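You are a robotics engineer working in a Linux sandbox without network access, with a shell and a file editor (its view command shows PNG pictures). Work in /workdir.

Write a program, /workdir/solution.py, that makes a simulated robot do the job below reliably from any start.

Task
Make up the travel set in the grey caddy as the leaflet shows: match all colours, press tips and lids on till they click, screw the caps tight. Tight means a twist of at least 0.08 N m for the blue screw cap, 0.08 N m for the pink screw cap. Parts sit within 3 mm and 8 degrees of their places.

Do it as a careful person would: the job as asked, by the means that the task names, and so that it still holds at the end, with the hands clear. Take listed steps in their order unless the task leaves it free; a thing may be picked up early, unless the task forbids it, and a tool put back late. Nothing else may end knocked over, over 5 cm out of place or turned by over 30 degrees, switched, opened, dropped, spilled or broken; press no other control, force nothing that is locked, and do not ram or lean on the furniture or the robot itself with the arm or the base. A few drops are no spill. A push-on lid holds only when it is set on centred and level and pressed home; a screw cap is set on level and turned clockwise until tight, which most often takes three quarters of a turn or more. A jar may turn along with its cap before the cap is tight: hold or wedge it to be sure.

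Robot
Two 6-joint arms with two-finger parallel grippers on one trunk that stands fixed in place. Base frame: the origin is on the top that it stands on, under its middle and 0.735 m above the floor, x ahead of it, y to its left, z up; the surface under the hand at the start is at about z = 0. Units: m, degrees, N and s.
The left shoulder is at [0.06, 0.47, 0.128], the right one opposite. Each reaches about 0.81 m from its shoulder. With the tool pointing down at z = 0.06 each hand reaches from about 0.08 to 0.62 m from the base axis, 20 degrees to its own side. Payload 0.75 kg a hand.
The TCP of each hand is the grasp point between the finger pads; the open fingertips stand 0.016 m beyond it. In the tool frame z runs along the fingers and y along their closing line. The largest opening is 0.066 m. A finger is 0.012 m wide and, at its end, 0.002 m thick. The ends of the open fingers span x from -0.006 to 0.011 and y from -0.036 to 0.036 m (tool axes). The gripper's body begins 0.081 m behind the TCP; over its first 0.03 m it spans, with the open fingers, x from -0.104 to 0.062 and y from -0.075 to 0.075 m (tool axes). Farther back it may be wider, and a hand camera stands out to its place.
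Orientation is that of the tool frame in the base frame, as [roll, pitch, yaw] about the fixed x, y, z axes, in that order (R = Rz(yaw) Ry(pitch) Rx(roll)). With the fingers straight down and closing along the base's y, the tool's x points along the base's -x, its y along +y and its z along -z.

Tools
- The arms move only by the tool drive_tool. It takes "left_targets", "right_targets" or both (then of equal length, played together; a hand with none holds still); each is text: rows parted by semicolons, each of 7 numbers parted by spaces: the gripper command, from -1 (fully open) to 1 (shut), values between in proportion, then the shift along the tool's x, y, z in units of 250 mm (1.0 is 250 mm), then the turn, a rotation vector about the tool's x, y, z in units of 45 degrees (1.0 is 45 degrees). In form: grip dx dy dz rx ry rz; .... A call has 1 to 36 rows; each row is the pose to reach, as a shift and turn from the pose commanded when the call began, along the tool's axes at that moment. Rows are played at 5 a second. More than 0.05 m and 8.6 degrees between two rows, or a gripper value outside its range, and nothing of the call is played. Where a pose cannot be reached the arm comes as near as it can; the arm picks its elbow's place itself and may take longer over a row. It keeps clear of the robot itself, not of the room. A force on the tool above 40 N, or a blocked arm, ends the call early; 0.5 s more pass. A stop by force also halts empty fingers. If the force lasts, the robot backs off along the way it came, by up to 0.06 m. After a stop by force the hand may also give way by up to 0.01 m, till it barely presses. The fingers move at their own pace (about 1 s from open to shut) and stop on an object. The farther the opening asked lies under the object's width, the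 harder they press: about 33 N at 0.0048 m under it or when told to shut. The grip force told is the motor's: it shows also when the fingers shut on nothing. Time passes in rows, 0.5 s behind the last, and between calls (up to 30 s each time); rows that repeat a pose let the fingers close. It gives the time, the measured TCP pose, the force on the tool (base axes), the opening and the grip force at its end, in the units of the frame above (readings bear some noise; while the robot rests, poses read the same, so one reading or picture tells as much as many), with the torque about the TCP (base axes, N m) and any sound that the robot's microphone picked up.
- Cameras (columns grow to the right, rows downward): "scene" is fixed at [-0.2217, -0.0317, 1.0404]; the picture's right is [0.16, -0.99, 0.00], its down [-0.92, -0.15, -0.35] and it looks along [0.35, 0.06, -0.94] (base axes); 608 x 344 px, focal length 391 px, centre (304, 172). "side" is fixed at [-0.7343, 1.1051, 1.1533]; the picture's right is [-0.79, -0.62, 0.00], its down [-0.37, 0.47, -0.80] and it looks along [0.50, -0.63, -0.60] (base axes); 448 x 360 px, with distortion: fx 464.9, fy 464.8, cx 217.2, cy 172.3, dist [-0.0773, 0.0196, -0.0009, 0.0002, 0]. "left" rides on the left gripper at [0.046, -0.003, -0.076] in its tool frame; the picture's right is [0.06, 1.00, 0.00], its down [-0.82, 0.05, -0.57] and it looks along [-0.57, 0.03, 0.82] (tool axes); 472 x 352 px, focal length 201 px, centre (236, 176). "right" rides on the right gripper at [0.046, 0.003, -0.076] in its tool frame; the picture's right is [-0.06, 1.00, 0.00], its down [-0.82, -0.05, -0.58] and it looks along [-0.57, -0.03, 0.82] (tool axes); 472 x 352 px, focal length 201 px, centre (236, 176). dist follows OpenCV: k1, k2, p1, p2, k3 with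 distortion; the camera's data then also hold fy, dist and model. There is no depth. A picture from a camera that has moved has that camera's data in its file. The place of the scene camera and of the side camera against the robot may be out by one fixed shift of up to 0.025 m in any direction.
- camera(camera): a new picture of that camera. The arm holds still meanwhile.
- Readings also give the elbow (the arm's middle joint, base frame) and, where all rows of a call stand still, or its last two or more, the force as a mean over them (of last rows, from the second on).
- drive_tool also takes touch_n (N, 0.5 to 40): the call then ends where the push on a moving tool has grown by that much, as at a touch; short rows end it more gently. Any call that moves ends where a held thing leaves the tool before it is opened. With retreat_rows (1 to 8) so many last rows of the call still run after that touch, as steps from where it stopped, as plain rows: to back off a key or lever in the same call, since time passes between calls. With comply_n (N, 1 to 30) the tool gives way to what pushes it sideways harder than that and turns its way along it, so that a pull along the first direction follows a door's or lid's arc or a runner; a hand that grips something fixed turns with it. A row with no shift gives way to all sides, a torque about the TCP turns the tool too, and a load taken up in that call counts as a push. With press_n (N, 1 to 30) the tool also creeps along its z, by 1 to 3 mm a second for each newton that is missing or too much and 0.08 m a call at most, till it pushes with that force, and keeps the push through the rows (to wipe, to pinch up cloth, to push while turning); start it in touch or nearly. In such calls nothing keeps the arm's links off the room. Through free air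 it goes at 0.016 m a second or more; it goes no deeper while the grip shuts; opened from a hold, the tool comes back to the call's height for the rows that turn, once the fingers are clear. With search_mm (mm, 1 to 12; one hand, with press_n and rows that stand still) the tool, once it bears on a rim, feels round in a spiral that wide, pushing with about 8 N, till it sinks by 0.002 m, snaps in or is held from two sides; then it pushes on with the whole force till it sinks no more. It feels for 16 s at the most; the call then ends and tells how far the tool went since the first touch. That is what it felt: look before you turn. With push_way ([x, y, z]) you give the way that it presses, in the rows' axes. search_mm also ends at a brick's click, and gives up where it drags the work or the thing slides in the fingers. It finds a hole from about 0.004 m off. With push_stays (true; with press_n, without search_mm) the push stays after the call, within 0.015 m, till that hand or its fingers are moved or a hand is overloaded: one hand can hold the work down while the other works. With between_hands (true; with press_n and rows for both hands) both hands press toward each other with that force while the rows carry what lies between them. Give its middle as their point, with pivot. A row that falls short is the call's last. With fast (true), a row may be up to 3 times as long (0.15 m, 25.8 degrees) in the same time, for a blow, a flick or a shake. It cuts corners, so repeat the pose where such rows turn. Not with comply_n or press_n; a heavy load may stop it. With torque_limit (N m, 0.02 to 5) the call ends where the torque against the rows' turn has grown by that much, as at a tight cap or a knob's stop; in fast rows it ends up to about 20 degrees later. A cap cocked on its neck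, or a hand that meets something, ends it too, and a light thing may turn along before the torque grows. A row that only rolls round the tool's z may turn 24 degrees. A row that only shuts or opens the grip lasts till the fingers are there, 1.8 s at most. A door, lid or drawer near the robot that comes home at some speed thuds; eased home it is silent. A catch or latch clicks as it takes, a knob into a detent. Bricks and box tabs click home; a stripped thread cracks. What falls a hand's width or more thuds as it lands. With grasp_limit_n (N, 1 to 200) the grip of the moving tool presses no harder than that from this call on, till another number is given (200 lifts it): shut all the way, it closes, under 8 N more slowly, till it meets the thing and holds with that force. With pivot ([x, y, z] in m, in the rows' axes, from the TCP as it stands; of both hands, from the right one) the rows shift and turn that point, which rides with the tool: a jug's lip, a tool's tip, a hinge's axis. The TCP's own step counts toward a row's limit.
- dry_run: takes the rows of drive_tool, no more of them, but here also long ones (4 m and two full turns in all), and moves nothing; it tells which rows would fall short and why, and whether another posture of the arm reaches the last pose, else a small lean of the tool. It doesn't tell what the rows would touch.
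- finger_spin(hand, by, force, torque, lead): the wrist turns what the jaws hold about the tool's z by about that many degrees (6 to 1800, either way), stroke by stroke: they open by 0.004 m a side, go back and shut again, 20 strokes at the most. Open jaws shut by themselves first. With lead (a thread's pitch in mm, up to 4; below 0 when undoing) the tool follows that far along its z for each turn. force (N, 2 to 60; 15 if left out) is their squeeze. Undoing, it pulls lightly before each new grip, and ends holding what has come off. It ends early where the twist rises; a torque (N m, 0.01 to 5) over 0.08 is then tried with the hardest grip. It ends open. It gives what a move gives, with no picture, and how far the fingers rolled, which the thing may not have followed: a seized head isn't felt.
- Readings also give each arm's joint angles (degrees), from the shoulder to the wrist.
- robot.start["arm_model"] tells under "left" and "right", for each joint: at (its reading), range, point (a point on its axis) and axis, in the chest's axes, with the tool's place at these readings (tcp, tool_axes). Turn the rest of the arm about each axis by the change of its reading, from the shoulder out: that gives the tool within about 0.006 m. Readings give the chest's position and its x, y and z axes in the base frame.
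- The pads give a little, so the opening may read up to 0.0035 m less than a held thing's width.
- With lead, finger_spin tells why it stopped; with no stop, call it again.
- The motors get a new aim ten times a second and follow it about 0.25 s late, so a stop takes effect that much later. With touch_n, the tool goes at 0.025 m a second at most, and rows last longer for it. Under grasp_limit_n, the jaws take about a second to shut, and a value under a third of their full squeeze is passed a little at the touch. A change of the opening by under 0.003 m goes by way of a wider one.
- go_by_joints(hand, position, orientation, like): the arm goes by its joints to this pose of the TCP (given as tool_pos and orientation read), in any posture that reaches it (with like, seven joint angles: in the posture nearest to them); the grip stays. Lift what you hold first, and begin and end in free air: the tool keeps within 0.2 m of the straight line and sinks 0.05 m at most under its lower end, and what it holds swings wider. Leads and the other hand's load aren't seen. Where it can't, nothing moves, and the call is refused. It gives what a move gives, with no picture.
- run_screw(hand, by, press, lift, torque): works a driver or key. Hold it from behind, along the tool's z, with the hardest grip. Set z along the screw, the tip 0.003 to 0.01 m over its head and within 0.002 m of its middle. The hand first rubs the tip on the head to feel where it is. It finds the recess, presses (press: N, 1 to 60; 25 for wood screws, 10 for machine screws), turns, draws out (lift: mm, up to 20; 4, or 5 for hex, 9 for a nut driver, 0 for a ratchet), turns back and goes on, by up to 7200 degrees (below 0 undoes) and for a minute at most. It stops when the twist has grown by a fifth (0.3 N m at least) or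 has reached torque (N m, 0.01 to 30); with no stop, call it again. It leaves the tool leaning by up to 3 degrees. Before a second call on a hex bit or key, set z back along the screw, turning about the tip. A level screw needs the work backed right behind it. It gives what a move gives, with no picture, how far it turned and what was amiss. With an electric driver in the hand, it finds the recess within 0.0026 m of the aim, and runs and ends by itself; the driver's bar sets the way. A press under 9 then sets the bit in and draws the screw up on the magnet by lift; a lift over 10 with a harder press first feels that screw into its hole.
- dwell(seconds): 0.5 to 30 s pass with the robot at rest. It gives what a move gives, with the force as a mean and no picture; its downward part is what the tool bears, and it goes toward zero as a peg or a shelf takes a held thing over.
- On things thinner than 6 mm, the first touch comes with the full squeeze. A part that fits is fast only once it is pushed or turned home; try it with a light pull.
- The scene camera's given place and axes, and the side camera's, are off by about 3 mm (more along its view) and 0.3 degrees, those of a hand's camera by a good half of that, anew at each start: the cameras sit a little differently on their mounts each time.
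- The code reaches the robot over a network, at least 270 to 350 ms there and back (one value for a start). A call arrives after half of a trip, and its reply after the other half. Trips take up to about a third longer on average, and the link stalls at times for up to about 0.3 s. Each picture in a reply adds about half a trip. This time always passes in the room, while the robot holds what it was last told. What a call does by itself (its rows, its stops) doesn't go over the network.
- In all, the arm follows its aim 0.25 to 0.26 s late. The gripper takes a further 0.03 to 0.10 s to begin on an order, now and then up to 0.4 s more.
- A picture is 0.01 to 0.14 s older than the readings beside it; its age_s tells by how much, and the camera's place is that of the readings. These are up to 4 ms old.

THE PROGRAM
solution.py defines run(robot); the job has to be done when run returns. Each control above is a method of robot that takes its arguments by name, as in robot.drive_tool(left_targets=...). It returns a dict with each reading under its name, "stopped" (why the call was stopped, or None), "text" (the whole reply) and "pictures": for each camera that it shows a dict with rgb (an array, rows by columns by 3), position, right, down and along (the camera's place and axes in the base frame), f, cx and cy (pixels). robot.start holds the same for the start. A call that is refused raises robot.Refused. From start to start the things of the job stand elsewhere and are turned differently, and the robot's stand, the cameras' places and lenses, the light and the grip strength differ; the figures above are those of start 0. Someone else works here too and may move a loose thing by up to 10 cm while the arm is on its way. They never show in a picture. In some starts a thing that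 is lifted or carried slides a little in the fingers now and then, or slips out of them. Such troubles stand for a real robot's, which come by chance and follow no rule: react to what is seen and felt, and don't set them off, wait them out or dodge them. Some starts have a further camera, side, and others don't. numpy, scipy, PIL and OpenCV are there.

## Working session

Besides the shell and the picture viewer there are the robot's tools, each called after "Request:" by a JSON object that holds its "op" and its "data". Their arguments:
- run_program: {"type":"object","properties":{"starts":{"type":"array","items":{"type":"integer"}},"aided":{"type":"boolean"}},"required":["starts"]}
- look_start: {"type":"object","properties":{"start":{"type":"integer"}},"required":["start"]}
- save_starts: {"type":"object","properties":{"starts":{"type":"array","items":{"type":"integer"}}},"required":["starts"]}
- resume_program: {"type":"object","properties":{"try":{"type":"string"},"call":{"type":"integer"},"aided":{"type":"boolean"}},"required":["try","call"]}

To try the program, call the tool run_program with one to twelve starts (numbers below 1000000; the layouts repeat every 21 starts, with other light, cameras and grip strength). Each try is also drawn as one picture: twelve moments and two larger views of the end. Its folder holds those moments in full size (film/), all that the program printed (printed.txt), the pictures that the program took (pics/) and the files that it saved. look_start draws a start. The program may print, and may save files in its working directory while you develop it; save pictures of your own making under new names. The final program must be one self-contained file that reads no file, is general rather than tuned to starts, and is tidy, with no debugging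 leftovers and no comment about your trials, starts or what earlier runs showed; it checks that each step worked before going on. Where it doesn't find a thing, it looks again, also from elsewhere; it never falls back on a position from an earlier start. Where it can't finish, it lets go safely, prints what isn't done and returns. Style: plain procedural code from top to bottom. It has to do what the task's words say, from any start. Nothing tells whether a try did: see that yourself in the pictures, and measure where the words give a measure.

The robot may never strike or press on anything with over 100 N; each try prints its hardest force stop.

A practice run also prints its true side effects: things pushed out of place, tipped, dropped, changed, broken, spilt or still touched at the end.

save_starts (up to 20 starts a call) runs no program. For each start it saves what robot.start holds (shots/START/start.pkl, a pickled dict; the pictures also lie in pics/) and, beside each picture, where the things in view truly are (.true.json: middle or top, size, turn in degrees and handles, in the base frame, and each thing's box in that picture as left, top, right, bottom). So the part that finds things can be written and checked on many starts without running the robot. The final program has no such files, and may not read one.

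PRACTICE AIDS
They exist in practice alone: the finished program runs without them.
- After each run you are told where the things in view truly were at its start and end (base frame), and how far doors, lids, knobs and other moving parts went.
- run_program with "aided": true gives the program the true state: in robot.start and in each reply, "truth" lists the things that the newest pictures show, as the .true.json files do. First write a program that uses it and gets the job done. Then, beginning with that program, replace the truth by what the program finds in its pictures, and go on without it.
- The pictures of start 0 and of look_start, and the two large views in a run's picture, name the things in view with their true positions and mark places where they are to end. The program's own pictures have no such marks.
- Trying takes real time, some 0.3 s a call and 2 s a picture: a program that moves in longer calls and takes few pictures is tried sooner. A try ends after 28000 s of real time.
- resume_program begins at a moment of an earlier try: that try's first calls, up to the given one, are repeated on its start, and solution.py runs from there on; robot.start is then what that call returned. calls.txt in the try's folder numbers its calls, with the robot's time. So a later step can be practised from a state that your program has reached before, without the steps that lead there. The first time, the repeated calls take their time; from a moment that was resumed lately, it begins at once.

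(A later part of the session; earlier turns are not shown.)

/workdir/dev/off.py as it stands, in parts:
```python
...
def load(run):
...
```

```bash
cd /workdir; sed -n 1,400p src/7_handle.py
```

```text
# ---------------------------------------------------------------- keeping track

# Per part: what it goes into or onto, where it sits there, and how far that lies under the mouth.
SEATS = {'blue bottle': ('caddy', (*POCKETS['blue bottle'], 8), 20), 'pink bottle': ('caddy', (*POCKETS['pink bottle'], 8), 20),
         'blue tip': ('blue bottle', (0, 0, 59), 7), 'pink tip': ('pink bottle', (0, 0, 59), 7),
         'blue cap': ('blue bottle', (0, 0, 55), 13.5), 'pink cap': ('pink bottle', (0, 0, 55), 13.5),
         'case': ('caddy', (*POCKETS['case'], 22), 6),
         'green lid': ('case', (*WELLS['green lid'], 9), 8), 'white lid': ('case', (*WELLS['white lid'], 9), 8),
         'mirror': ('caddy', (*POCKETS['mirror'], 10), 18), 'applicator': ('caddy', (*POCKETS['applicator'], 8), 20)}
SNAPPING = ('tip', 'lid')
SEARCH_GRID = np.mgrid[0:0.37:0.18, -0.425:0.43:0.17, 0:1].reshape(3, -1).T

# How each part stands: 'lost', 'loose', 'started' (in its seat, but not home or not fast) or 'done'.
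status = {}


def seat_of(name):
    host, spot, _ = SEATS[name]
    return place[host] @ shift(*np.array(spot) * MM)


def turn_in_seat(name):
    """The nearest turn about its axis with which the part fits its seat."""
    angle, step = heading(inverse(seat_of(name)) @ place[name]), SYMMETRY.get(kind(name), 0) * DEG
    return np.round(angle / step) * step if step else angle


def move_with_riders(name, frame):
    for rider, (host, _, _) in SEATS.items():
        if host == name and status[rider] in ('started', 'done'):
            move_with_riders(rider, frame @ inverse(place[name]) @ place[rider])
    place[name] = pose(Rotation.from_matrix(frame[:3, :3]).as_matrix(), frame[:3, 3])


def refit_caddy(view, riders=()):
    """Finds the caddy again, near its place or wherever it has got to; tells whether it showed.

    Where little of it shows, all that sits in it is taken to help.
    """
    def fitted(start, riders):
        level = upright(raised(place['caddy'], -place['caddy'][Z, 3]))
        found = fit('caddy', level, [view], (3, 3, 1, 0.4, 0.4, 2), start=start, reaches=(8, 5, 3, 2, 1.5), riders=riders)
        dbg('  caddy', len(riders), found['share'], found['count'], found['move'])
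        return found

    def merit(trial):
        return (trial['share'] - 0.4) * trial['count']

    before, seated = place['caddy'], [name for name in SEATS if status[name] == 'done']
    trials = [fitted(before, riders)]
    if trials[0]['share'] < 0.65 or trials[0]['count'] < 70:
        trials += [fitted(shift(x * MM, y * MM) @ before, seated) for x, y in ((0, 0), (4, 0), (-4, 0), (0, 4), (0, -4))]
        afar = max(trial['share'] for trial in trials) < 0.65 and caddy_in(view, least=0.35)
        if afar:
            move_with_riders('caddy', afar['pose'])
            trials.append(fitted(afar['pose'], seated))
    found = max(trials, key=lambda trial: trial['count'] * trial['share'])
    shown = merit(found) > 7
    session['astray'] = not shown and (session['astray'] or found['total'] > 60)
    move_with_riders('caddy', found['pose'] if shown else before)
    return shown


def sight_seat(name, view):
    """Finds the caddy and, within the play of its pocket, what the part goes onto; tells whether they showed."""
    hosts = {SEATS[name][0]} - {'caddy'}
    if not refit_caddy(view, hosts):
        return False
    for host in hosts:
        found = fit(host, seat_of(host) @ turn(Z, turn_in_seat(host)), [view], (0.25, 0.25, 0.1, 0.5, 0.5, 0.5), reaches=(4, 3, 2, 1.5))
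        dbg('  host', host, found['share'], found['count'], found['move'])
        move_with_riders(host, found['pose'])
    return True


def height_in_seat(name, view):
    """How far above home the part stands in its seat; None if it doesn't show there."""
    if name not in session['offered'] or status.get(SEATS[name][0], 'done') != 'done' or not sight_seat(name, view):
        return None
    seat = seat_of(name) @ turn(Z, turn_in_seat(name))
    if edge_on(name, seat, view):
        return None
    sliding = kind(name) not in ('cap', *SNAPPING)
    sway = 2 if sliding else 0.7
    trials = [fit(name, raised(seat, height * MM), [view], (0.4, 0.4, 1.5, sway, sway, 0.6), reaches=(3, 2, 1.5))
              for height in np.arange(0, 0.75 * SEATS[name][2], 3)]
    found = max(trials, key=lambda trial: trial['count'] * trial['share'])
    if sliding and found['count'] * found['share'] < 1.3 * trials[0]['count'] * trials[0]['share'] + 4:
        found = trials[0]
    free = fit(name, found['pose'], [view], (3, 3, 3, 6, 6, 6), centre_of(name, found['pose']), reaches=(6, 4, 3, 2, 1.5))
    dbg('  in seat', name, found['share'], found['count'], 'free', free['count'], free['move'], offset(found['pose'], seat) / [MM, MM, MM, DEG, DEG, DEG])
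    frame = found['pose']
    shown = found['share'] > (0.55 if sliding else 0.4) and found['count'] > 8 and free['count'] < 1.4 * found['count'] + 8
    if kind(name) == 'tip':
        # A bare neck has much the outline of a tip, but its bore is dark and it lacks the nozzle.
        (bore, rim), weight = ring_tones(view, raised(seat, 7 * MM), (2.5, 6.2), all_but(name))
        gain, area = coverage(name, seat, [view], [evidence(view, name)])
        frame = frame if shown else raised(seat, 2 * MM)
        shown = (np.median(rim) - np.median(bore) < 0.31 if weight else shown) and gain > -0.6 * area - 8
        dbg('  bare', np.median(rim) - np.median(bore), weight, gain, area)
    if not shown:
        return None
    move_with_riders(name, frame)
    return frame[Z, 3] - seat[Z, 3]


def judge(name, view, leeway=3.5):
    """Sets the part's status if it shows in its seat; tells whether it does."""
    height = height_in_seat(name, view)
    if height is not None:
        home_will_do = kind(name) not in ('cap', *SNAPPING)
        status[name] = 'done' if name in session['fast'] or home_will_do and height < leeway * MM else 'started'
    return height is not None


def convincing(found):
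    return bool(found) and found['share'] > max(0.5, 0.95 - found['filled']) and found['filled'] > 0.2 and found['count'] > 12


def review(name, view):
    """Brings a loose part's place up to date as far as this view shows it; tells whether it lay as thought."""
    frames = shift(*np.mgrid[-10:11:2, -10:11:2, 0:1].reshape(3, -1) * MM) @ place[name]
    starts = [place[name]] + [frames[coverage(name, frames, [view], [evidence(view, name)], 3)[0].argmax()]] * (name != 'mirror')
    trials = [fit(name, frame, [view], (3, 3, 1, 0.5, 0.5, 2), centre_of(name, frame), reaches=(4, 3, 2, 1.5)) for frame in starts]
    found = trials[0] if trials[0]['share'] > 0.65 else max(trials, key=lambda trial: trial['count'])
    dbg('  review', name, found['share'], found['count'], offset(found['pose'], place[name])[:3] / MM)
    if trials[0]['total'] < 12:
        return True
    if found['share'] > 0.45:
        place[name] = found['pose']
        return True
    found = locate(name, [view])
    if convincing(found):
        place[name] = found['pose']
    else:
        status[name] = 'lost'
    return False


def review_around(point, view):
    """Reviews the loose parts near the point; tells whether they all lay as thought."""
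    held = arms[view['hand']]['part']
    near = [name for name in SEATS if status[name] == 'loose' and name != held and length((place[name][:3, 3] - point)[:2]) < 0.13]
    return all([review(name, view) for name in near])


def mirror_by_corners(view, expected, track):
    """Edge-on, the held mirror is a strip with a step in tone at each corner; these tell how it sits within its plane."""
    def corners(frames):
        local = mapped(inverse(view['camera']) @ frames, np.array([(-24, 0, 0), (24, 0, 0), (24, 0, 58), (-24, 0, 58)]) * MM)
        at = pixels(view, local)
        picks = np.stack([at[..., 1].argmin(-1), length(local).argmin(-1), at[..., 1].argmax(-1)], -1)
        return np.take_along_axis(at, picks[..., None], -2)

    rows = np.arange(len(view['rgb']))
    line = np.c_[np.interp(rows, *corners(expected).T[::-1]), rows]
    tones = sum(sample(view['rgb'], line + [k, 0]) for k in (-1, 0, 1)) / 3
    drops = length(np.roll(tones, 1, 0) + np.roll(tones, 2, 0) - np.roll(tones, -1, 0) - np.roll(tones, -2, 0)) / 2
    steps = np.clip((drops - 16) / 16, 0, 1) * (drops >= np.roll(drops, 1)) * (drops > np.roll(drops, -1))
    nearby = (steps * np.exp(-((rows[:, None] - rows) / 2.2) ** 2)).max(1)
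    moves = np.mgrid[-3.75:22:0.75, -8:8.1:0.8, -24:24.1:1.2].reshape(3, -1)
    frames = track @ shift(moves[0] * MM, 0, moves[1] * MM) @ turn(Y, moves[2] * DEG) @ inverse(track) @ expected
    ends = corners(frames)[..., 1]
    crossed = (np.interp(ends[:, 1:] - 5, rows, np.cumsum(steps)) - np.interp(ends[:, :2] + 6, rows, np.cumsum(steps))).clip(0).sum(1)
    oddness = np.log1p((moves.T / [3, 1.2, 2.5]) ** 2).sum(1)
    merit = np.interp(ends, rows, nearby).sum(1) - 0.5 * crossed - 0.17 * oddness + 0.45 * (oddness < 0.01)
    dbg('  corners', moves[:, merit.argmax()], merit.max(), np.interp(ends[merit.argmax()], rows, nearby), crossed[merit.argmax()])
    return frames[merit.argmax()]


def refit_held(hand, view, way=-UP, slides=(3, 6, 9), swings=()):
    """Follows the held part. It may have slid this way or turned in the fingers, but that counts only if it fits far better."""
    arm = arms[hand]
    name, expected, across = arm['part'], view['tool'] @ arm['anchor'], view['tool'][:3, Y]
    pivot = view['tool'] @ shift(PAD_MIDDLE, 0, 0.011)
    way = unit(way - across * (way @ across))
    track = pose(np.c_[way, across, np.cross(way, across)], pivot[:3, 3])
    if edge_on(name, expected, view):
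        expected, slides, swings = mirror_by_corners(view, expected, track), (), ()
        arm['anchor'] = inverse(view['tool']) @ expected
    best = fit(name, expected, [view], (0.3, 0.3, 0.1, 0.1, 0.2, 0.3), pivot, reaches=(3, 2, 1.5))
    dbg('  held', name, best['share'], best['count'], best['move'])
    slid = [fit(name, shift(*way * slide * MM) @ expected, [view], (2, 0.3, 0.3, 0.1, 0.2, 0.3), track, reaches=(4, 3, 2, 1.5))
            for slide in slides]
    swung = [fit(name, expected, [view], (2, 0.3, 4, 0.2, 6, 1), pivot, pivot @ turn(Y, swing * DEG) @ inverse(pivot) @ best['pose'], (7, 5, 3, 2, 1.5))
             for swing in swings]
    axle = pose(expected[:3, :3], pivot[:3, 3])
    rolled = [fit(name, expected, [view], (0.5, 0.3, 0.3, 0.3, 0.3, 5), axle, axle @ turn(Z, roll * DEG) @ inverse(axle) @ expected, (7, 5, 3, 2, 1.5))
              for roll in (-8, 0, 8) if name == 'case']
    jumped = []
    if best['share'] < 0.15 and name != 'mirror':
        moves = np.mgrid[-45:46:15, -10:11:2, -8:9:2].reshape(3, 7, -1)
        frames = pivot @ shift(moves[1] * MM, 0, moves[2] * MM) @ turn(Y, moves[0] * DEG) @ inverse(pivot) @ expected
        picks = coverage(name, frames, [view], [evidence(view, name)], 3)[0].argmax(1)
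        jumped = [fit(name, expected, [view], (5, 0.3, 5, 0.3, 20, 1), pivot, row[k]) for row, k in zip(frames, picks)]
    for trials, least, better in ((slid, 0.5, 1.3), (rolled, 0.4, 1.1), (swung, 0.72, 1.3), (jumped, 0.6, 4)):
        found = max(trials, key=lambda trial: trial['count'] * trial['share'], default=best)
        if found['share'] > least and found['count'] > better * best['count'] + 5:
            dbg('  SLID', found['share'], found['count'], offset(found['pose'], expected) / [MM, MM, MM, DEG, DEG, DEG])
            best, arm['anchor'] = found, inverse(view['tool']) @ found['pose']
    place[name], arm['hold'] = best['pose'], inverse(view['tool']) @ best['pose']


def sideways(hand):
    """The level direction along the finger pads."""
    return unit(np.cross(tool_pose(hand)[:3, Y], UP))


def side_looks(hand, tool):
    """Views from either side of a tool pose, which itself has the mirror edge-on."""
    for side in (1, -1):
        goal = overhead(hand, tool @ shift(y=0.05 * side), arms[hand]['opening'])
        if within_range(goal) and plan_path(hand, arms[hand]['q'], goal, arms[hand]['opening']):
            travel(hand, goal)
            yield look(hand)


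def look_at(point, taken):
    """A new view of the point, or None if no hand gets there."""
    for hand, q in viewpoints(point, taken)[:4]:
        try:
            park(other_hand(hand))
            travel(hand, q, OPEN)
            stay(hand)
            return look(hand)
        except Trouble:
            continue
    return None


def hunt_caddy():
    last, views = place['caddy'][:3, 3], []
    for point in [last] * 3 + sorted(SEARCH_GRID, key=lambda point: length(point - last)):
        view = look_at(point, views)
        if view and refit_caddy(view):
            return
        views += [view] * bool(view)
    raise Trouble('the caddy is not to be seen')


def hunt(name):
    """Looks for a lost part from several sides: first round where it last was, then all over the table."""
    last = middle_of(name, dropped(name, place[name])) if name in place else place['caddy'][:3, 3]
    points = [last] * 3 + sorted(SEARCH_GRID, key=lambda point: length(point - last))
    views, checked = [], [last]
    while points:
        point = points.pop(0)
        view = look_at(point, sum(session['vain'][name], views))
        if not view:
            continue
        views.append(view)
        if length(point - place['caddy'][:3, 3]) < 0.15 and judge(name, view):
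            return
        review_around(point, view)
        if len(views) > 1 and any(part == name and locate_holder(board, views[-3:], 0.5) for board, (part, _) in HOLDERS.items()):
            return
        found = locate(name, views)
        dbg('  hunt', name, point / MM, found and (middle_of(name, found['pose']) / MM, found['share'], found['filled'], found['count'], found['views']))
        if convincing(found) and found['views'] > 1:
            place[name], status[name] = found['pose'], 'loose'
            session['fast'].discard(name)
            session['offered'].discard(name)
            return
        if found and found['share'] > 0.35 and length(middle_of(name, found['pose']) - checked).min() > 0.03:
            checked.append(middle_of(name, found['pose']))
            points[:0] = checked[-1:] * 2
    session['vain'][name].append([{'camera': view['camera']} for view in views])
    raise Trouble('the %s is not to be seen' % name)


# ---------------------------------------------------------------- handling parts

# Per kind of part, on its way in: its tilt, how far its low edge starts short of the wall, how far that edge stands out,
# the push against the wall, how deep it is led then, the least depth at which it is truly in, and where its corner points.
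ENTRIES = {'bottle': (9, 2.2, 16, 1.0, 5, 15, 45), 'tip': (13, 1.6, 4.2, 0.7, 5, 3, 0), 'cap': (5, -1.2, 11, 0.5, 8, 4.7, 0),
           'case': (7, 2.5, 33, 1.0, 5, 3.3, 45), 'lid': (7, -2, 14.5, 0.9, 5, 3.5, 0),
           'mirror': (13, 4.2, 22.6, 0.9, 5, 10, 25), 'applicator': (12, 2, 5.9, 0.8, 5, 13, 0)}
ENTRY_UNITS = np.array([DEG, MM, MM, 1, MM, MM, DEG])
CAP_PINCH, CAP_OPENING, CAP_STEP = (-2.5, 21, 8, 23), 0.034, 24 * DEG
# A running cap's twist reads about this much, give or take the scatter. It is tight when the last readings lie that far beyond, in sum.
RUNNING_TWIST, TWIST_SCATTER, TIGHT_TWIST = 0.06, 0.05, 0.15


def grasp_pose(name, plan):
    """The tool pose of the grasp. A lying tip is taken a little lower, as a pinch above its middle squeezes it out."""
    lying_tip = kind(name) == 'tip' and lean(place[name]) > 45 * DEG
    return raised(place[name] @ inverse(hold_of(plan['pinch'], plan['slant'], plan['spin'])), -1.5 * MM * lying_tip)


def between_pads(name, hold, plan):
    """A part's pose in the tool once the pads have squared it up."""
    pinch = np.array([plan['pinch'][0], 0, plan['pinch'][1]]) * MM
    own = rotated(inverse(hold), [0, 1, 0]) * [1, 1, 0]
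    if kind(name) in ('bottle', 'mirror'):
        own = np.round(own)
    twist = np.cross(rotated(hold, unit(own)), [0, 1, 0])
    return nudged(hold @ shift(*pinch), np.r_[0, -mapped(hold, pinch)[Y], 0, twist]) @ shift(*-pinch)


def sight_part(name, views):
    """Finds the part again in the close views on the way to it; those from before it has moved are dropped."""
    if status[name] == 'started':
        seen = any([height_in_seat(name, view) is not None for view in views])
    else:
        found = fit_loose(name, place[name], views, (7, 5, 3, 2, 1.5))
        if len(views) > 1 and name != 'mirror':
            kept = fit(name, found['pose'], views[-1:], (0.5, 0.5, 0.5, 0.2, 0.2, 0.5), centre_of(name, found['pose']), reaches=(3, 2, 1.5))
            latest = fit_loose(name, found['pose'], views[-1:], (9, 7, 5, 3, 2, 1.5))
            if latest['count'] > 1.35 * kept['count'] + 8:
                dbg('  MOVED', kept['count'], latest['count'])
                found, views[:] = latest, views[-1:]
        dbg('  loose', name, found['share'], found['count'], offset(found['pose'], place[name]) / [MM, MM, MM, DEG, DEG, DEG], 'tilt', lean(found['pose']) / DEG)
        seen = found['share'] > 0.4
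        place[name] = found['pose'] if seen else place[name]
    if not seen:
        status[name] = 'lost'
        raise Trouble('the %s is not where it was' % name)


def squeeze(hand, name):
    """Shuts the fingers all the way; they touch a tip lightly first, so as not to flick it away."""
    for force in (5, 200) if kind(name) == 'tip' else (200,):
        play(hand, [arms[hand]['aim']], 0.0, grasp_limit_n=force)
        dbg('    squeeze', force, arms[hand]['width'] / MM, arms[hand]['push'])


def shut_on(name, plan):
    """Shuts the fingers; where they catch a wider rim under the place meant, they try again a little farther up the part."""
    hand = plan['hand']
    arm = arms[hand]
    squeeze(hand, name)
    if arm['width'] / MM > plan['pinch'][3] + 1.5 and kind(name) in ('tip', 'case'):
        dbg('  gripped', arm['width'] / MM)
        stay(hand, plan['opening'])
        glide(hand, shift(*0.002 * place[name][:3, Z]) @ tool_pose(hand))
        sight_part(name, [look(hand)])
        squeeze(hand, name)
    dbg('  gripped', arm['width'] / MM)
    if not -4 < arm['width'] / MM - plan['pinch'][3] < 1.5 or arm['width'] < 0.3 * MM:
        status[name] = 'lost'
        if arm['width'] < MM:
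            session['offered'].discard(name)
        raise Trouble('the fingers have missed the %s' % name)
    hold = between_pads(name, inverse(tool_pose(hand)) @ place[name], plan)
    dbg('  hold', offset(hold, hold_of(plan['pinch'], plan['slant'], plan['spin'])) / [MM, MM, MM, DEG, DEG, DEG])
    arm.update(part=name, hold=hold, anchor=hold, grip=arm['width'], origin=place[name])


def grip(name, plan):
    """Closes in on the part, looking again at each stage, and shuts the fingers on it."""
    hand, planned = plan['hand'], grasp_pose(name, plan)
    session['tried'].append((name, planned))
    park(other_hand(hand))
    travel(hand, overhead(hand, planned @ shift(z=-0.04), plan['opening']), plan['opening'])
    view = look(hand)
    if length(place[name][:3, 3] - place['caddy'][:3, 3]) < 0.14:
        refit_caddy(view)
    if not review_around(place[name][:3, 3], view):
        raise Trouble('things near the %s have moved' % name)
    views = list(side_looks(hand, planned @ shift(z=-0.04))) if name == 'mirror' else []
    travel(hand, joints_for(hand, grasp_pose(name, plan) @ shift(z=-0.04)))
    for back in (0.016, 0):
        views.append(look(hand))
        sight_part(name, views)
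        change = offset(grasp_pose(name, plan), planned)
        if length(change[:3]) > 0.015 or length(change[3:]) > 12 * DEG:
            raise Trouble('the %s lies otherwise than it seemed' % name)
        glide(hand, grasp_pose(name, plan) @ shift(z=-back))
    for tries in (3, 2):
        trim(hand, grasp_pose(name, plan), [PAD_MIDDLE, 0, 0.012], 0.9 * MM, tries)
        landed = touching(hand)
        if landed:
            glide(hand, raised(tool_pose(hand), 0.001), free=False)
        sight_part(name, views + [look(hand)])
        miss = length((grasp_pose(name, plan) - tool_pose(hand))[:3, 3])
        if landed or miss < 1.5 * MM or miss > 0.006:
            break
    if arms[hand]['push'] > 9 or miss > 0.006:
        raise Trouble('the fingers do not get round the %s' % name)
    shut_on(name, plan)


def open_up(hand, opening):
    follow(hand, arms[hand]['q'][None], free=False)
    arms[hand]['part'] = None
    stay(hand, opening)


def let_go(hand, opening):
    open_up(hand, opening)
    glide(hand, raised(tool_pose(hand), 0.04))


def set_down(hand, goal):
    """Leaves the held part at the goal."""
    arm = arms[hand]
    name = arm['part']
    travel(hand, overhead(hand, raised(goal, 0.035) @ inverse(arm['hold']), arm['width']))
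```

```bash
cd /workdir; sed -n 401,763p src/7_handle.py
```

```text
    view = look(hand)
    refit_held(hand, view)
    if not review_around(goal[:3, 3], view) and distance(mapped(goal, SHAPES[name]['hull']), all_but(name, 'table', *HOLDERS), 0.02).min() < 0.02:
        raise Trouble('the place for the %s is taken' % name)
    travel(hand, joints_for(hand, raised(goal, 0.035) @ inverse(arm['hold'])))
    for level in (20, 8, 4, 0.5, -1.5, -3):
        if level > 4:
            glide(hand, raised(goal, level * MM) @ inverse(arm['hold']), 0.04)
        else:
            bear(hand, raised(goal, level * MM), -UP, 2)
        dbg('  down', offset(place[name], goal) / [MM, MM, MM, DEG, DEG, DEG], arm['push'])
        if arm['push'] > np.clip(level, 2.5, 6):
            break
    let_go(hand, min(arm['width'] + 0.012, OPEN))
    place[name] = goal
    session['offered'].discard(name)
    review(name, look(hand))


def mouth_of(name, plan):
    return shift(*plan.get('aside', ())) @ seat_of(name) @ shift(z=SEATS[name][2] * MM) @ turn(Z, plan['turn'])


def sunk(name):
    return seat_of(name)[Z, 3] + SEATS[name][2] * MM - place[name][Z, 3]


def leaning(mouth, way, back, height, tilt):
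    return nudged(mouth, np.r_[height * UP - back * way, tilt * np.cross(UP, way)])


def outward(hand, point):
    """The level direction in which the arm is stiffest."""
    return unit((point - SHOULDER[hand]) * [1, 1, 0])


def ways_in(name, plan):
    """Directions in which the part may lean on its way in, the best first."""
    hand, mouth = plan['hand'], mouth_of(name, plan)
    tilt, back, *_, corner = ENTRIES[kind(name)] * ENTRY_UNITS
    stiff = outward(hand, mouth[:3, 3])
    if corner:
        ways = rotated(turn(Z, np.array([corner, -corner, np.pi + corner, np.pi - corner])), mouth[:3, X])
    else:
        ways = rotated(turn(Z, np.arange(0, 360, 30) * DEG), stiff)
    seated = raised(mouth, -SEATS[name][2] * MM)
    tools = np.array([[leaning(mouth, way, back, height, tilt) for height in (0.02, 0.001)] + [seated] for way in ways]) @ inverse(arms[hand]['hold'])
    costs = comfort(hand, tools, arms[hand]['width'], all_but(name), 3) + 2 * (1 - abs(ways @ stiff)) - 0.3 * ways @ stiff * (-1 if kind(name) == 'lid' else 1)
    if not np.isfinite(costs).any():
        raise Trouble('the %s cannot go in as it is held' % name)
    return ways[np.argsort(costs)[:np.isfinite(costs).sum()]]


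def hover(name, plan, way, height):
    """The tool pose that holds the part's low edge this high over the mouth."""
    tilt, back, reach = (ENTRIES[kind(name)] * ENTRY_UNITS)[:3]
    return leaning(mouth_of(name, plan), way, back, reach * np.sin(tilt) + height, tilt) @ inverse(arms[plan['hand']]['hold'])


def upside_down(arm):
    """Takes note that the held part is the other way round, and gives the trouble that this is."""
    arm.update({key: turned_over(arm['part'], arm[key]) for key in ('hold', 'anchor', 'origin')})
    return Trouble('the %s is upside down' % arm['part'])


def sight_work(hand, swings=()):
    """Looks at the held part and at its seat; tells whether the seat showed."""
    arm, view = arms[hand], look(hand)
    name = arm['part']
    refit_held(hand, view, swings=swings)
    if kind(name) in HOLLOW and view['camera'][Z, 3] > place[name][Z, 3] + 0.04 and wrong_way_round(name, place[name], [view], 0.45):
        raise upside_down(arm)
    shown = sight_seat(name, view)
    if session['astray']:
        raise Trouble('the caddy is not where it was')
    return shown


def come_down(name, plan, way):
    """Brings the part close over the mouth; tells whether it has met nothing on the way."""
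    hand = plan['hand']
    for height in (0.013, 0.009, 0.005)[2 * (kind(name) != 'cap'):]:
        glide(hand, hover(name, plan, way, height), 0.04)
        if touching(hand):
            return False
    return True


def lead_in(name, plan, way):
    """Dips the part's low edge into the mouth, slides it to the wall, and straightens it on the way down."""
    hand, mouth = plan['hand'], mouth_of(name, plan)
    tilt, back, _, strength, depth = (ENTRIES[kind(name)] * ENTRY_UNITS)[:5]
    slide, stiff = way * np.sign(back), outward(hand, mouth[:3, 3])
    push = strength * (slide + 1.2 * stiff * (slide @ stiff))
    dbg('  hover', rel(name, plan, way))
    for level in np.array([0, -1.5, -3]) * MM:
        bear(hand, leaning(mouth, way, back, level, tilt), -2 * UP, 2 if level else 3)
        dbg('  dip', rel(name, plan, way), arms[hand]['push'])
        if arms[hand]['push'] > 2.4:
            break
    bear(hand, leaning(mouth, way, 0, level, tilt), push - 2 * UP, 4)
    dbg('  slide', rel(name, plan, way), arms[hand]['push'])
    bear(hand, raised(mouth, level - 0.001), push - 2.5 * UP, 5)
    dbg('  straight', rel(name, plan, way), arms[hand]['push'])
    bear(hand, raised(mouth, -depth), 0.2 * push - UP, 3)
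    dbg('  sink', rel(name, plan, way), arms[hand]['push'])


def lower(name, plan):
    """Takes the part on down toward its seat till it meets resistance."""
    hand, depth = plan['hand'], SEATS[name][2] * MM
    for level in np.r_[np.arange(sunk(name) + 0.005, depth - 0.002, 0.005), depth]:
        if kind(name) in ('cap', *SNAPPING) or arms[hand]['push'] > 6:
            break
        bear(hand, raised(mouth_of(name, plan), -level), -(3 if level == depth else 1) * UP, 2)
        dbg('  lower', rel(name, plan), arms[hand]['push'])


def bottle_hangs_on(name, view):
    """Whether the cap has caught the thread after all, so that its bottle has come up with it."""
    bottle = SEATS[name][0]
    refit_held(view['hand'], view)
    sight_seat(name, view)
    hanging = place[name] @ shift(z=-(SEATS[name][1][Z] + 5) * MM)
    hanging = hanging @ turn(Z, heading(inverse(hanging) @ place[bottle]))
    stands = fit(bottle, place[bottle], [view], (0.4, 0.4, 0.2, 1, 1, 1), reaches=(4, 3, 2, 1.5))
    hangs = fit(bottle, hanging, [view], (0.4, 0.4, 0.7, 1.5, 1.5, 1.5), pose(position=place[name][:3, 3]), reaches=(4, 3, 2, 1.5))
    dbg('  hangs', hangs['share'], hangs['count'], 'stands', stands['share'], stands['count'])
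    return hangs['share'] > 0.8 and hangs['count'] > 1.4 * stands['count'] + 4


def insert(name, plan):
    """Brings the held part over its seat and into it; further tries lean another way and aim a little aside."""
    hand = plan['hand']
    arm = arms[hand]
    over_nozzle, stops_on_nozzle = 0.017 * (kind(name) == 'cap'), 0
    session['offered'].add(name)
    for _ in range(2):
        before = place['caddy']
        travel(hand, overhead(hand, hover(name, plan, ways_in(name, plan)[0], 0.022 + over_nozzle), arm['width']))
        shown = sight_work(hand)
        if length(place['caddy'][:3, 3] - before[:3, 3]) < 0.012:
            break
    ways = ways_in(name, plan)
    dbg('  way', ways[0], outward(hand, seat_of(name)[:3, 3]))
    if sunk(name) < -0.04 - over_nozzle:
        travel(hand, joints_for(hand, hover(name, plan, ways[0], 0.02 + over_nozzle)))
    if not shown:
        glide(hand, hover(name, plan, ways[0], over_nozzle + 0.01))
        shown = sight_work(hand)
    for attempt, aside in enumerate((0, 0, 2, -2, 3.5, -3.5)):
        way, plan['aside'] = ways[attempt % 2 % len(ways)], sideways(hand) * aside * MM
        if over_nozzle and sunk(name) < -0.012:
            trim(hand, hover(name, plan, way, over_nozzle + 0.004), arm['hold'][:3, 3], 1.2 * MM)
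        free = come_down(name, plan, way)
        if not sight_work(hand, (-28, -14, 0, 14, 28) * (attempt > 0)) and not shown:
            raise Trouble('the seat of the %s does not show' % name)
        if free:
            trim(hand, hover(name, plan, way, 0.004 if over_nozzle else 0.003), arm['hold'][:3, 3], 0.9 * MM)
        early = (tool_pose(hand) - hover(name, plan, way, 0))[Z, 3]
        if not touching(hand):
            lead_in(name, plan, way)
        elif 0 < early < 0.008:
            dbg('  EARLY', early / MM, arm['push'])
            arm['anchor'] = arm['hold'] = inverse(tool_pose(hand)) @ raised(tool_pose(hand) @ arm['anchor'], -early)
        if sunk(name) > 2.5 * MM:
            lower(name, plan)
        if sunk(name) > ENTRIES[kind(name)][5] * MM or name in session['fast']:
            return
        glide(hand, raised(tool_pose(hand), max(sunk(name), 0) + 0.005))
        if over_nozzle and bottle_hangs_on(name, look(hand)):
            return bear(hand, raised(seat_of(name), 0.005) @ turn(Z, plan['turn']), -2 * UP, 5)
        stops_on_nozzle += over_nozzle and early > 0.009
        if stops_on_nozzle == 3:
            raise upside_down(arm)
        if not ready(name):
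            break
    raise Trouble('the %s does not go in' % name)


def press_home(name, plan):
    """Presses a tip or lid till it clicks, as hard as the arm is stiff enough for, lets go of the part and looks how it stands."""
    hand = plan['hand']
    status[name] = 'started'
    most = min(0.04 / length(give(hand, place[name], UP)[:3]), 29)
    for force in np.unique(np.minimum((7, 12, 18, 24, 29), most)):
        if kind(name) in SNAPPING and name not in session['fast']:
            bear(hand, raised(mouth_of(name, plan), -sunk(name)), -force * UP, 3)
            dbg('  press', force, rel(name, plan), arms[hand]['push'])
    leeway = 3.5 if sunk(name) > (SEATS[name][2] - 3) * MM else 1.5
    let_go(hand, plan['release'])
    if not any(judge(name, view, leeway) for view in (side_looks(hand, tool_pose(hand)) if name == 'mirror' else [look(hand)])):
        status[name] = 'done' if name in session['fast'] else 'lost'


def shove(name, hand, tool, step):
    """Pushes a part along the ground with the shut fingertips."""
    before = middle_of(name, place[name])
    session['tried'].append((name, tool))
    session['moved'].append(name)
    park(other_hand(hand))
    travel(hand, overhead(hand, raised(tool, 0.04), SHUT), SHUT)
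    views = [look(hand)]
    refit_caddy(views[0])
    travel(hand, joints_for(hand, raised(tool, 0.04)))
    for height in (0.015, 0):
        views.append(look(hand))
        sight_part(name, views)
        if length(middle_of(name, place[name]) - before) > 0.012:
            raise Trouble('the %s lies otherwise than it seemed' % name)
        goal = shift(*(middle_of(name, place[name]) - before) * [1, 1, 0]) @ tool
        trim(hand, raised(goal, height), [PAD_MIDDLE, 0, FINGERTIP], MM, 2)
    place[name], status[name] = dropped(name, shift(*step) @ place[name]), 'lost'
    glide(hand, shift(*step + 0.004 * unit(step)) @ tool_pose(hand), 0.025, free=False)
    glide(hand, shift(*0.04 * UP - 0.005 * unit(step)) @ tool_pose(hand))


def deliver(name, aside=False):
    """Takes a loose part to its seat, or to a better place."""
    plan = plan_for(name, aside)
    dbg('PLAN', name, plan and {key: value for key, value in plan.items() if key not in ('pinch', 'twin')}, plan and plan['pinch'][:4], 'from', middle_of(name, place[name]) / MM, lean(place[name]) / DEG)
    push = plan_shove(name, plan['effort'] - 6 - 2 * session['moved'].count(name) if plan else np.inf)
    dbg('SHOVE', push and (push[0], push[1][:3, 3] / MM, push[1][:3, Z], push[2] / MM))
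    if push:
        return shove(name, *push)
    if not plan:
        status[name] = 'lost'
        raise Trouble('no hand can take the %s' % name)
    hand, place[name] = plan['hand'], place[name] @ plan['twin']
    grip(name, plan)
    refit_held(hand, look(hand), sideways(hand), (-3, 3))
    glide(hand, raised(tool_pose(hand), 0.03))
    if 'stop' in plan:
        session['moved'].append(name)
        set_down(hand, plan['stop'] @ turn(Z, plan['turn']))
    else:
        insert(name, plan)
        press_home(name, plan)


def push_again(name):
    """Grips a part that has stuck on its way in and pushes it on; if that fails, it is to be put in anew."""
    grasps = [grasp for hand in HANDS for grasp in grasps_of(name, place[name], hand, all_but(name), 2)]
    if not grasps:
        raise Trouble('no hand can take the %s' % name)
    plan = min(grasps, key=lambda grasp: grasp['cost'])
    grip(name, plan)
    plan.update(turn=turn_in_seat(name), release=plan['opening'])
    lower(name, plan)
    press_home(name, plan)
    if status[name] == 'started':
        status[name] = 'loose'


def free_arc(name):
    """The hand that can turn the cap farthest in one stroke, the cap's heading at the start, and the number of steps."""
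    hold, best = hold_of(CAP_PINCH, 0, 0), (None, 0, 0)
    for hand in sorted(HANDS, key=parked):
        q = np.tile(joints_for(hand, upright(place[name]) @ inverse(hold)), (27, 1))
        q[:, 5] = -SIDE[hand] * np.linspace(-13, 13, 27) * CAP_STEP / 2
        tools = tool_pose(hand, q)
        good = comfort(hand, np.stack([tools, raised(tools, 0.04)], 1), CAP_OPENING, all_but(name, name.replace('cap', 'tip'))) < 5
        for first in np.flatnonzero(good):
            steps = (np.r_[good[first:], False].argmin() - 1) // 2
            if steps > best[2] + 2 * (best[0] not in (None, hand)):
                best = hand, heading(tools[first] @ hold), steps
    return best


def twist_by(hand, axis, angle):
    """Turns the held cap clockwise about this upright axis while pressing it down."""
    cap = place[arms[hand]['part']]
    bear(hand, shift(*axis[:2], cap[Z, 3]) @ turn(Z, heading(cap) - angle), -5 * UP, int(np.ceil(abs(angle) / (8.1 * DEG))))
    dbg('  twist', heading(cap) / DEG, (place[arms[hand]['part']][:3, 3] - axis) / MM, arms[hand]['twist'], arms[hand]['push'], arms[hand]['width'] / MM)


def stroke(hand, steps, twists):
    """Turns the held cap on by so many steps; tells whether it has come tight."""
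    arm = arms[hand]
    axis = place[arm['part']][:3, 3]
    while steps > 0.1:
        share = 1 / 3 if twists[-1] > np.median(twists) + TWIST_SCATTER + 0.02 else 1
        twist_by(hand, axis, share * CAP_STEP)
        steps -= share
        twists.append(arm['twist'])
        if np.clip(twists[-4:] - np.median(twists) - TWIST_SCATTER, 0, TIGHT_TWIST - 0.005).sum() > TIGHT_TWIST:
            return True
        if length((place[arm['part']][:3, 3] - axis)[:2]) > 0.004 or not within_range(arm['q'] + [0, 0, 0, 0, 0, -SIDE[hand] * 1.5 * CAP_STEP]):
            break
    return False


def screw(name):
    """Turns a cap that sits on its neck, stroke by stroke, till it is tight."""
    hand, first, steps = free_arc(name)
    dbg('SCREW', name, hand, first / DEG, steps)
    if not hand:
        raise Trouble('no hand can turn the %s' % name)
    plan = {'hand': hand, 'pinch': CAP_PINCH, 'slant': 0, 'spin': 0, 'opening': CAP_OPENING}
    arm, twists = arms[hand], [RUNNING_TWIST] * 5
    place[name] = shift(*place[name][:3, 3]) @ turn(Z, first)
    grip(name, plan)
    for _ in range(int(np.ceil(60 / steps))):
        axis, start = place[name][:2, 3], arm['q'][5]
        tight = stroke(hand, steps, twists)
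        if tight:
            break
        open_up(hand, CAP_OPENING)
        place[name] = shift(*axis, place[name][Z, 3]) @ turn(Z, first)
        back = np.r_[arm['aim'][:5], start]
        play(hand, rows_along(hand, [arm['aim'], back], 0.05, 22 * DEG) + [back], fast=True)
        glide(hand, grasp_pose(name, plan))
        trim(hand, grasp_pose(name, plan), [0, 0, 0.012], 0.9 * MM, 3)
        shut_on(name, plan)
    let_go(hand, CAP_OPENING)
    height = height_in_seat(name, look(hand))
    dbg('  tight', tight, height)
    if height is None:
        status[name] = 'lost'
    if not tight or height is not None and height > 2.5 * MM:
        raise Trouble('the %s does not come tight' % name)
    session['fast'].add(name)
    status[name] = 'done'


def places_to_leave(hand):
    """Poses in which the held part can be left as it is held, the best first; one from a holder goes back there if it can."""
    arm = arms[hand]
    name = arm['part']
    turns = turn(Z, np.arange(0, 360, SYMMETRY.get(kind(name), 30)) * DEG)
    goals = np.concatenate([[arm['origin']], *(stop @ turns for spot in free_spots(name, hand) for stop in resting_poses(name, spot))])
    tools = goals @ inverse(arm['hold'])
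    costs = comfort(hand, np.stack([tools, raised(tools, 0.05)], 1), arm['width'] + 0.01, all_but(name), 1)
    costs += (lean(tools @ turn(X, np.pi)) / (40 * DEG)) ** 2 + lean(goals) + 20 * lean(goals) * (name == 'case')
    costs[0] += -9 if name in HELD_UPRIGHT and lean(goals[0]) < 10 * DEG else 3
    return [goals[k] for k in np.argsort(costs)[:2] if np.isfinite(costs[k])]


def recover(hand):
    """Frees the hand after a trouble; a loose part that it still holds is set down in a safe place."""
    arm = arms[hand]
    name = arm['part']
    if name and status[name] == 'loose' and holding(hand):
        for goal in places_to_leave(hand) + [dropped(name, place[name])]:
            try:
                glide(hand, raised(tool_pose(hand), 0.03 * (place[name][Z, 3] < SAFE_HEIGHT)))
                return set_down(hand, goal)
            except Trouble as trouble:
                dbg('  while putting back:', trouble)
                if not arm['part'] or not holding(hand):
                    break
    if name:
        status[name] = 'lost'
        place[name] = place[name] if holding(hand) else dropped(name, place[name])
    try:
        if arm['part'] or arm['opening'] == 0:
            arm['part'] = None
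            stay(hand, min(arm['width'] + 0.012, OPEN))
        low = clearance(hand, arm['q'], arm['width'], {'table': pose()}, None, SAFE_HEIGHT)[0]
        if low < SAFE_HEIGHT - 0.01:
            glide(hand, raised(tool_pose(hand), min(SAFE_HEIGHT - low, 0.04)))
    except Trouble as trouble:
        print(trouble)
```

```bash
cd /workdir; cat src/9_run.py
```

```text
# ---------------------------------------------------------------- the job

# Tool poses of the right hand (x, y, z, yaw, pitch, roll) that show the table, and the caddy from all sides.
SURVEY = ((0.11, -0.17, 0.18, -30, 10, -20), (0.15, 0, 0.16, -30, -20, -10), (0.11, -0.11, 0.16, 75, -20, -20),
          (0.14, -0.22, 0.16, 75, 20, 30), (0.15, -0.06, 0.15, 180, -10, 0), (0.21, -0.08, 0.17, 165, -30, -30),
          (0.26, -0.26, 0.24, 165, 30, 20))
# The leaflet's steps.
STEPS = (('blue bottle', 'pink bottle'), ('blue tip', 'pink tip'), ('blue cap', 'pink cap'), ('case',),
         ('green lid', 'white lid'), ('mirror',), ('applicator',))


def begin(robot):
    session.clear()
    session.update(robot=robot, work='caddy', tried=[], moved=[], offered=set(), fast=set(), astray=False,
                   vain={name: [] for name in SEATS})
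    status.update(dict.fromkeys(SEATS, 'lost'))
    place.clear()
    # Till the leaflet is found, the arms keep out of the far side of the table, where it faces the robot.
    place.update(FURNITURE, leaflet=shift(0.355, 0, 0) @ turn(Z, -90 * DEG) @ LEAFLET_PANEL)
    for hand in HANDS:
        picture = robot.start['pictures'].get(hand) or robot.camera(camera=hand)['pictures'][hand]
        mount = inverse(read_pose(robot.start, hand)) @ camera_pose(picture)
        arms[hand] = {'sure': False, 'bias': np.zeros(6), 'balance': np.ones(3, np.float32), 'opening': OPEN, 'part': None,
                      'mount': mount, 'given mount': mount}
    forget_errors()
    note(robot.start)


def forget_errors():
    for arm in arms.values():
        arm.update(error=np.zeros(6), flex=np.zeros(6), base=pose())


def survey_pictures(step_aside):
    views = []
    for hand in sorted(HANDS, key=lambda hand: -abs(tool_pose(hand)[Y, 3])):
        travel(hand, home(hand), OPEN)
    for hand in HANDS:
        for spot in SURVEY:
            mirrored = np.multiply(np.add(spot, (0, step_aside, 0, 0, 0, 0)), (1, -1, 1, -1, 1, -1) if hand == 'left' else 1)
            try:
                travel(hand, joints_for(hand, pointing_down(*mirrored)))
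                stay(hand)
                views.append(look(hand))
            except Trouble as trouble:
                print(trouble)
        travel(hand, home(hand))
    return views


def survey():
    """Looks over the table with both hands, learns the arms' errors from the caddy, and finds everything."""
    for step_aside in (0, 0.03, -0.03):
        forget_errors()
        views = survey_pictures(step_aside)
        for hand in HANDS:
            learn_mount(hand, views)
        balance_colours(views)
        sightings = sight_caddy(views)
        if len(sightings) < 4:
            place.pop('caddy', None)
            continue
        sightings = sight_caddy(views, [calibrate(sightings)])
        place['caddy'] = calibrate(sightings)
        dbg('misses', np.array([sighting['miss'] for sighting in sightings]))
        good = [sighting['view']['hand'] for sighting in sightings if sighting['miss'] < 6]
        if locate_fixtures([prepare(view) for view in views]) and min(map(good.count, HANDS)) >= 3 and len(good) >= len(sightings) - 2:
            break
    if 'caddy' not in place:
        raise Trouble('the caddy is not to be seen')
    for name in LOOSE:
        found = locate(name, views)
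        if found:
            place[name], status[name] = found['pose'], 'loose' if convincing(found) else 'lost'
        dbg('found', name, status[name], found and (middle_of(name, found['pose']) / MM, lean(found['pose']) / DEG, found['share'], found['filled']))


def ready(name):
    """Whether the part is still to be done and not given up, and what must come before it is done."""
    before = name.replace('cap', 'tip') if kind(name) == 'cap' else SEATS[name][0]
    given_up = len(session['vain'][name]) >= 3 or session['moved'].count(name) >= 8
    return status[name] != 'done' and not given_up and status.get(before, 'done') == 'done'


def in_the_way(name):
    """The loose part that lies closest by this one or its seat, if any lies close and has not been moved yet."""
    points = np.vstack([mapped(frame, SHAPES[name]['hull']) for frame in (place[name], seat_of(name))])
    gaps = {other: distance(points, {other: place[other]}, 0.03).min() for other in LOOSE
            if other != name and status[other] == 'loose' and other not in session['moved']}
    return min((other for other in gaps if gaps[other] < 0.025), key=gaps.get, default=None)


def work_on(name, make_room):
    """Goes on with a part from however it stands, till it is done or there is trouble."""
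    session['work'] = name
    try:
        for _ in range(5):
            dbg('== ', name, status[name])
            if session['astray']:
                hunt_caddy()
            elif status[name] == 'lost':
                hunt(name)
            elif status[name] == 'loose' and make_room and in_the_way(name):
                deliver(in_the_way(name), aside=True)
            elif status[name] == 'loose':
                deliver(name)
            elif status[name] == 'started' and kind(name) == 'cap':
                screw(name)
            elif status[name] == 'started':
                push_again(name)
            dbg_truth(name)
            if status[name] == 'done':
                break
    except Trouble as trouble:
        print('%s: %s' % (name, trouble))
        dbg('TROUBLE', name, trouble)
        for hand in HANDS:
            recover(hand)


def inspect():
    """Looks at the set from up to three sides; a part that shows at home in none of the views is looked for anew."""
    views, doubtful = [], [name for name in SEATS if status[name] == 'done' and kind(name) != 'tip']
    while doubtful and len(views) < 3:
        view = look_at(place['caddy'][:3, 3] + 0.04 * UP, views)
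        if not view:
            return
        views.append(view)
        heights = {name: height_in_seat(name, view) for name in doubtful}
        doubtful = [name for name in doubtful if heights[name] is None or heights[name] > 3.5 * MM]
        dbg('doubtful', doubtful)
    status.update(dict.fromkeys(doubtful, 'lost'))


def make_up_set():
    for round_number in range(2):
        for step in STEPS:
            for attempt in range(10 - 6 * round_number):
                for name in filter(ready, step):
                    work_on(name, attempt in (2, 4, 7))
            dbg_checkpoint(step[0])
        if not round_number:
            inspect()


def run(robot):
    begin(robot)
    try:
        survey()
        dbg_checkpoint('survey')
        make_up_set()
    except Trouble as trouble:
        print(trouble)
    for hand in sorted(HANDS, key=parked):
        try:
            park(hand)
        except Trouble as trouble:
            print(trouble)
    missing = [name for name in SEATS if status[name] != 'done']
    print('Not done: ' + ', '.join(missing) if missing else 'The travel set is made up.')
```

View /workdir/start0/pics/000_side.png

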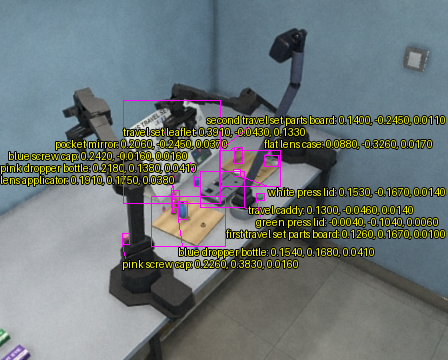

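View /workdir/start0/pics/000_scene.png

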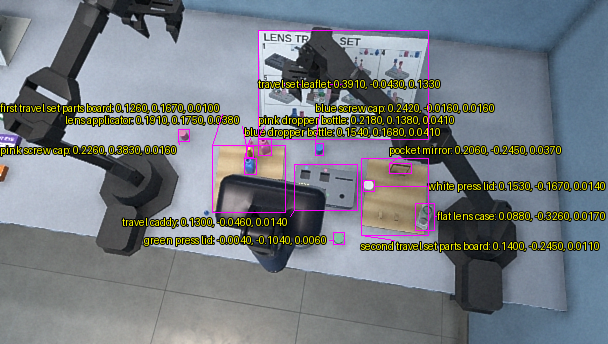

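```bash
cd /workdir; ls runs/037_start166 runs/037_start166/film | head -40; grep -n "TROUBLE\|SLID\|EARLY\|MOVED\|SHOVE (\|pop\|thud\|crack\|REFUSED\|PLAN" runs/037_start166/dbg.txt | cut -c1-200 | head -50
```

```text
runs/037_start166:
calls.txt
ck_applicator.pkl
ck_blue_bottle.pkl
ck_blue_cap.pkl
ck_blue_tip.pkl
ck_case.pkl
ck_green_lid.pkl
ck_mirror.pkl
ck_survey.pkl
dbg.txt
film
film.png
log.pkl
pics
printed.txt
snap.pkl
solution.py

runs/037_start166/film:
00_0s.png
01_39s.png
02_99s.png
03_142s.png
04_200s.png
05_276s.png
06_442s.png
07_611s.png
08_798s.png
09_938s.png
10_1098s.png
11_1242s.png
16:[48 67] PLAN blue bottle cost=0.01 effort=0.00 hand=left slant=0.00 spin=1.57 opening=0.04 release=0.04 turn=-1.57 (0 38 7 26) from [37.7 132.3 41.9] 0.36
48:[77 130] PLAN pink bottle cost=0.01 effort=0.00 hand=right slant=0.00 spin=4.71 opening=0.04 release=0.04 turn=-1.57 (0 38 7 26) from [230.7 -98.5 33.1] 0.19
79:[106 173] PLAN blue tip cost=0.03 effort=0.00 hand=left slant=0.00 spin=0.00 opening=0.03 release=0.02 turn=4.19 (0 15.50 3 11) from [0.7 245.7 12.9] 0.04
123:[145 229] PLAN pink tip cost=0.03 effort=0.00 hand=left slant=0.00 spin=0.00 opening=0.03 release=0.02 turn=5.50 (0 15.50 3 11) from [119.7 141.3 21.0] 0.15
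163:[176 276] PLAN blue cap cost=4.13 effort=0.58 hand=left slant=1.47 spin=0.00 opening=0.04 release=0.03 turn=1.05 (0 21 8 23) from [139.4 298.5 12.0] 90.10
178:[190 302] TROUBLE blue cap the left arm was stopped: stopped in row 10 (left hand): the held thing left the tool; the commanded pose is now the measured one
180:[192 305] PLAN pink cap cost=3.19 effort=0.02 hand=right slant=1.47 spin=0.00 opening=0.04 release=0.03 turn=5.50 (0 21 8 23) from [135.9 56.3 11.8] 90.19
208:[211 340] TROUBLE pink cap the caddy is not where it was
261:[294 474] TROUBLE blue cap the blue cap is not to be seen
263:[294 474] PLAN pink cap cost=2.11 effort=1.15 hand=right slant=0.84 spin=0.00 opening=0.04 release=0.03 turn=3.93 (0 21 8 23) from [319.8 -319.7 11.6] 90.85
268:[298 487] TROUBLE pink cap the pink cap is not where it was
308:[366 609] TROUBLE blue cap the blue cap is not to be seen
313:[372 616] PLAN pink cap cost=2.56 effort=0.28 hand=right slant=1.26 spin=0.00 opening=0.04 release=0.03 turn=3.67 (0 21 8 23) from [327.4 -417.6 12.9] 89.92
325:[385 641]   SLID 0.64 70.26 [0.7 0.6 2.2 -1.7 3.2 -0.3]
332:[385 641] TROUBLE pink cap the caddy is not where it was
381:[470 784] TROUBLE blue cap the blue cap is not to be seen
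383:[470 784] PLAN pink cap cost=2.08 effort=1.12 hand=right slant=0.84 spin=0.00 opening=0.04 release=0.03 turn=5.50 (0 21 8 23) from [360.4 -419.6 11.3] 89.25
431:[510 838] TROUBLE pink cap the pink cap is upside down
433:[513 844]   SLID 0.74 80.70 [1.7 -0.7 -0.5 -0.1 -0.1 0.0]
441:[523 858] PLAN pink cap cost=2.22 effort=0.67 hand=right slant=1.05 spin=0.00 opening=0.04 release=0.03 turn=5.76 (0 21 8 23) from [359.9 -420.7 11.2] 90.32
553:[613 1001] PLAN case cost=0.81 effort=0.68 hand=right slant=-0.21 spin=3.14 opening=0.04 release=0.03 turn=0.00 (-18 14 2.50 24) from [50.9 -251.8 18.1] 12.53
587:[643 1043] PLAN green lid cost=1.17 effort=0.39 hand=right slant=0.21 spin=0.79 opening=0.05 release=0.04 turn=1.57 (0 5.50 1.50 29) from [163.6 -211.7 12.8] 0.14
618:[668 1079] PLAN white lid cost=0.64 effort=0.03 hand=right slant=-0.21 spin=3.14 opening=0.05 release=0.04 turn=0.00 (0 6.50 4 29) from [41.6 -151.3 10.1] 16.10
655:[699 1124] PLAN mirror cost=0.01 effort=0.00 hand=right slant=0.00 spin=3.14 opening=0.02 release=0.01 turn=0.00 (0 33 7 4) from [209.9 -243.3 35.7] 0.13
695:[743 1183] PLAN applicator cost=0.11 effort=0.08 hand=left slant=0.21 spin=0.00 opening=0.03 release=0.02 turn=0.79 (0 36 6 12) from [200.3 168.0 37.9] 0.46
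```

```bash
cd /workdir; cat > /tmp/t120.py <<'EOF'
import pickle, numpy as np, cv2, glob
from PIL import Image
tiles=[]
for k in (0,3,7,11,14,18):
    s=pickle.load(open(f'shots/{k}/start.pkl','rb'))
    p=s['pictures']['scene']
    xs=np.arange(0.7,-0.3,-0.003); ys=np.arange(1.2,-0.7,-0.003)
    P=np.stack(np.broadcast_arrays(xs[:,None],ys[None],0.0),-1)-np.array(p['position'])
    z=P@np.array(p['along']); u=P@np.array(p['right'])/z*p['f']+p['cx']; v=P@np.array(p['down'])/z*p['f']+p['cy']
    im=cv2.remap(np.array(p['rgb']),u.astype(np.float32),v.astype(np.float32),cv2.INTER_LINEAR)
    for y in (0.56,0.8,1.0):
        c=int((1.2-y)/0.003); cv2.line(im,(c,0),(c,333),(255,0,0),1)
    for x in (-0.13,0.52):
        r=int((0.7-x)/0.003); cv2.line(im,(0,r),(640,r),(255,0,0),1)
    tiles.append(im)
Image.fromarray(np.vstack([np.hstack(tiles[i:i+2]) for i in (0,2,4)])).save('v/a.png')
EOF
python /tmp/t120.py
```

```text
(no output)
```

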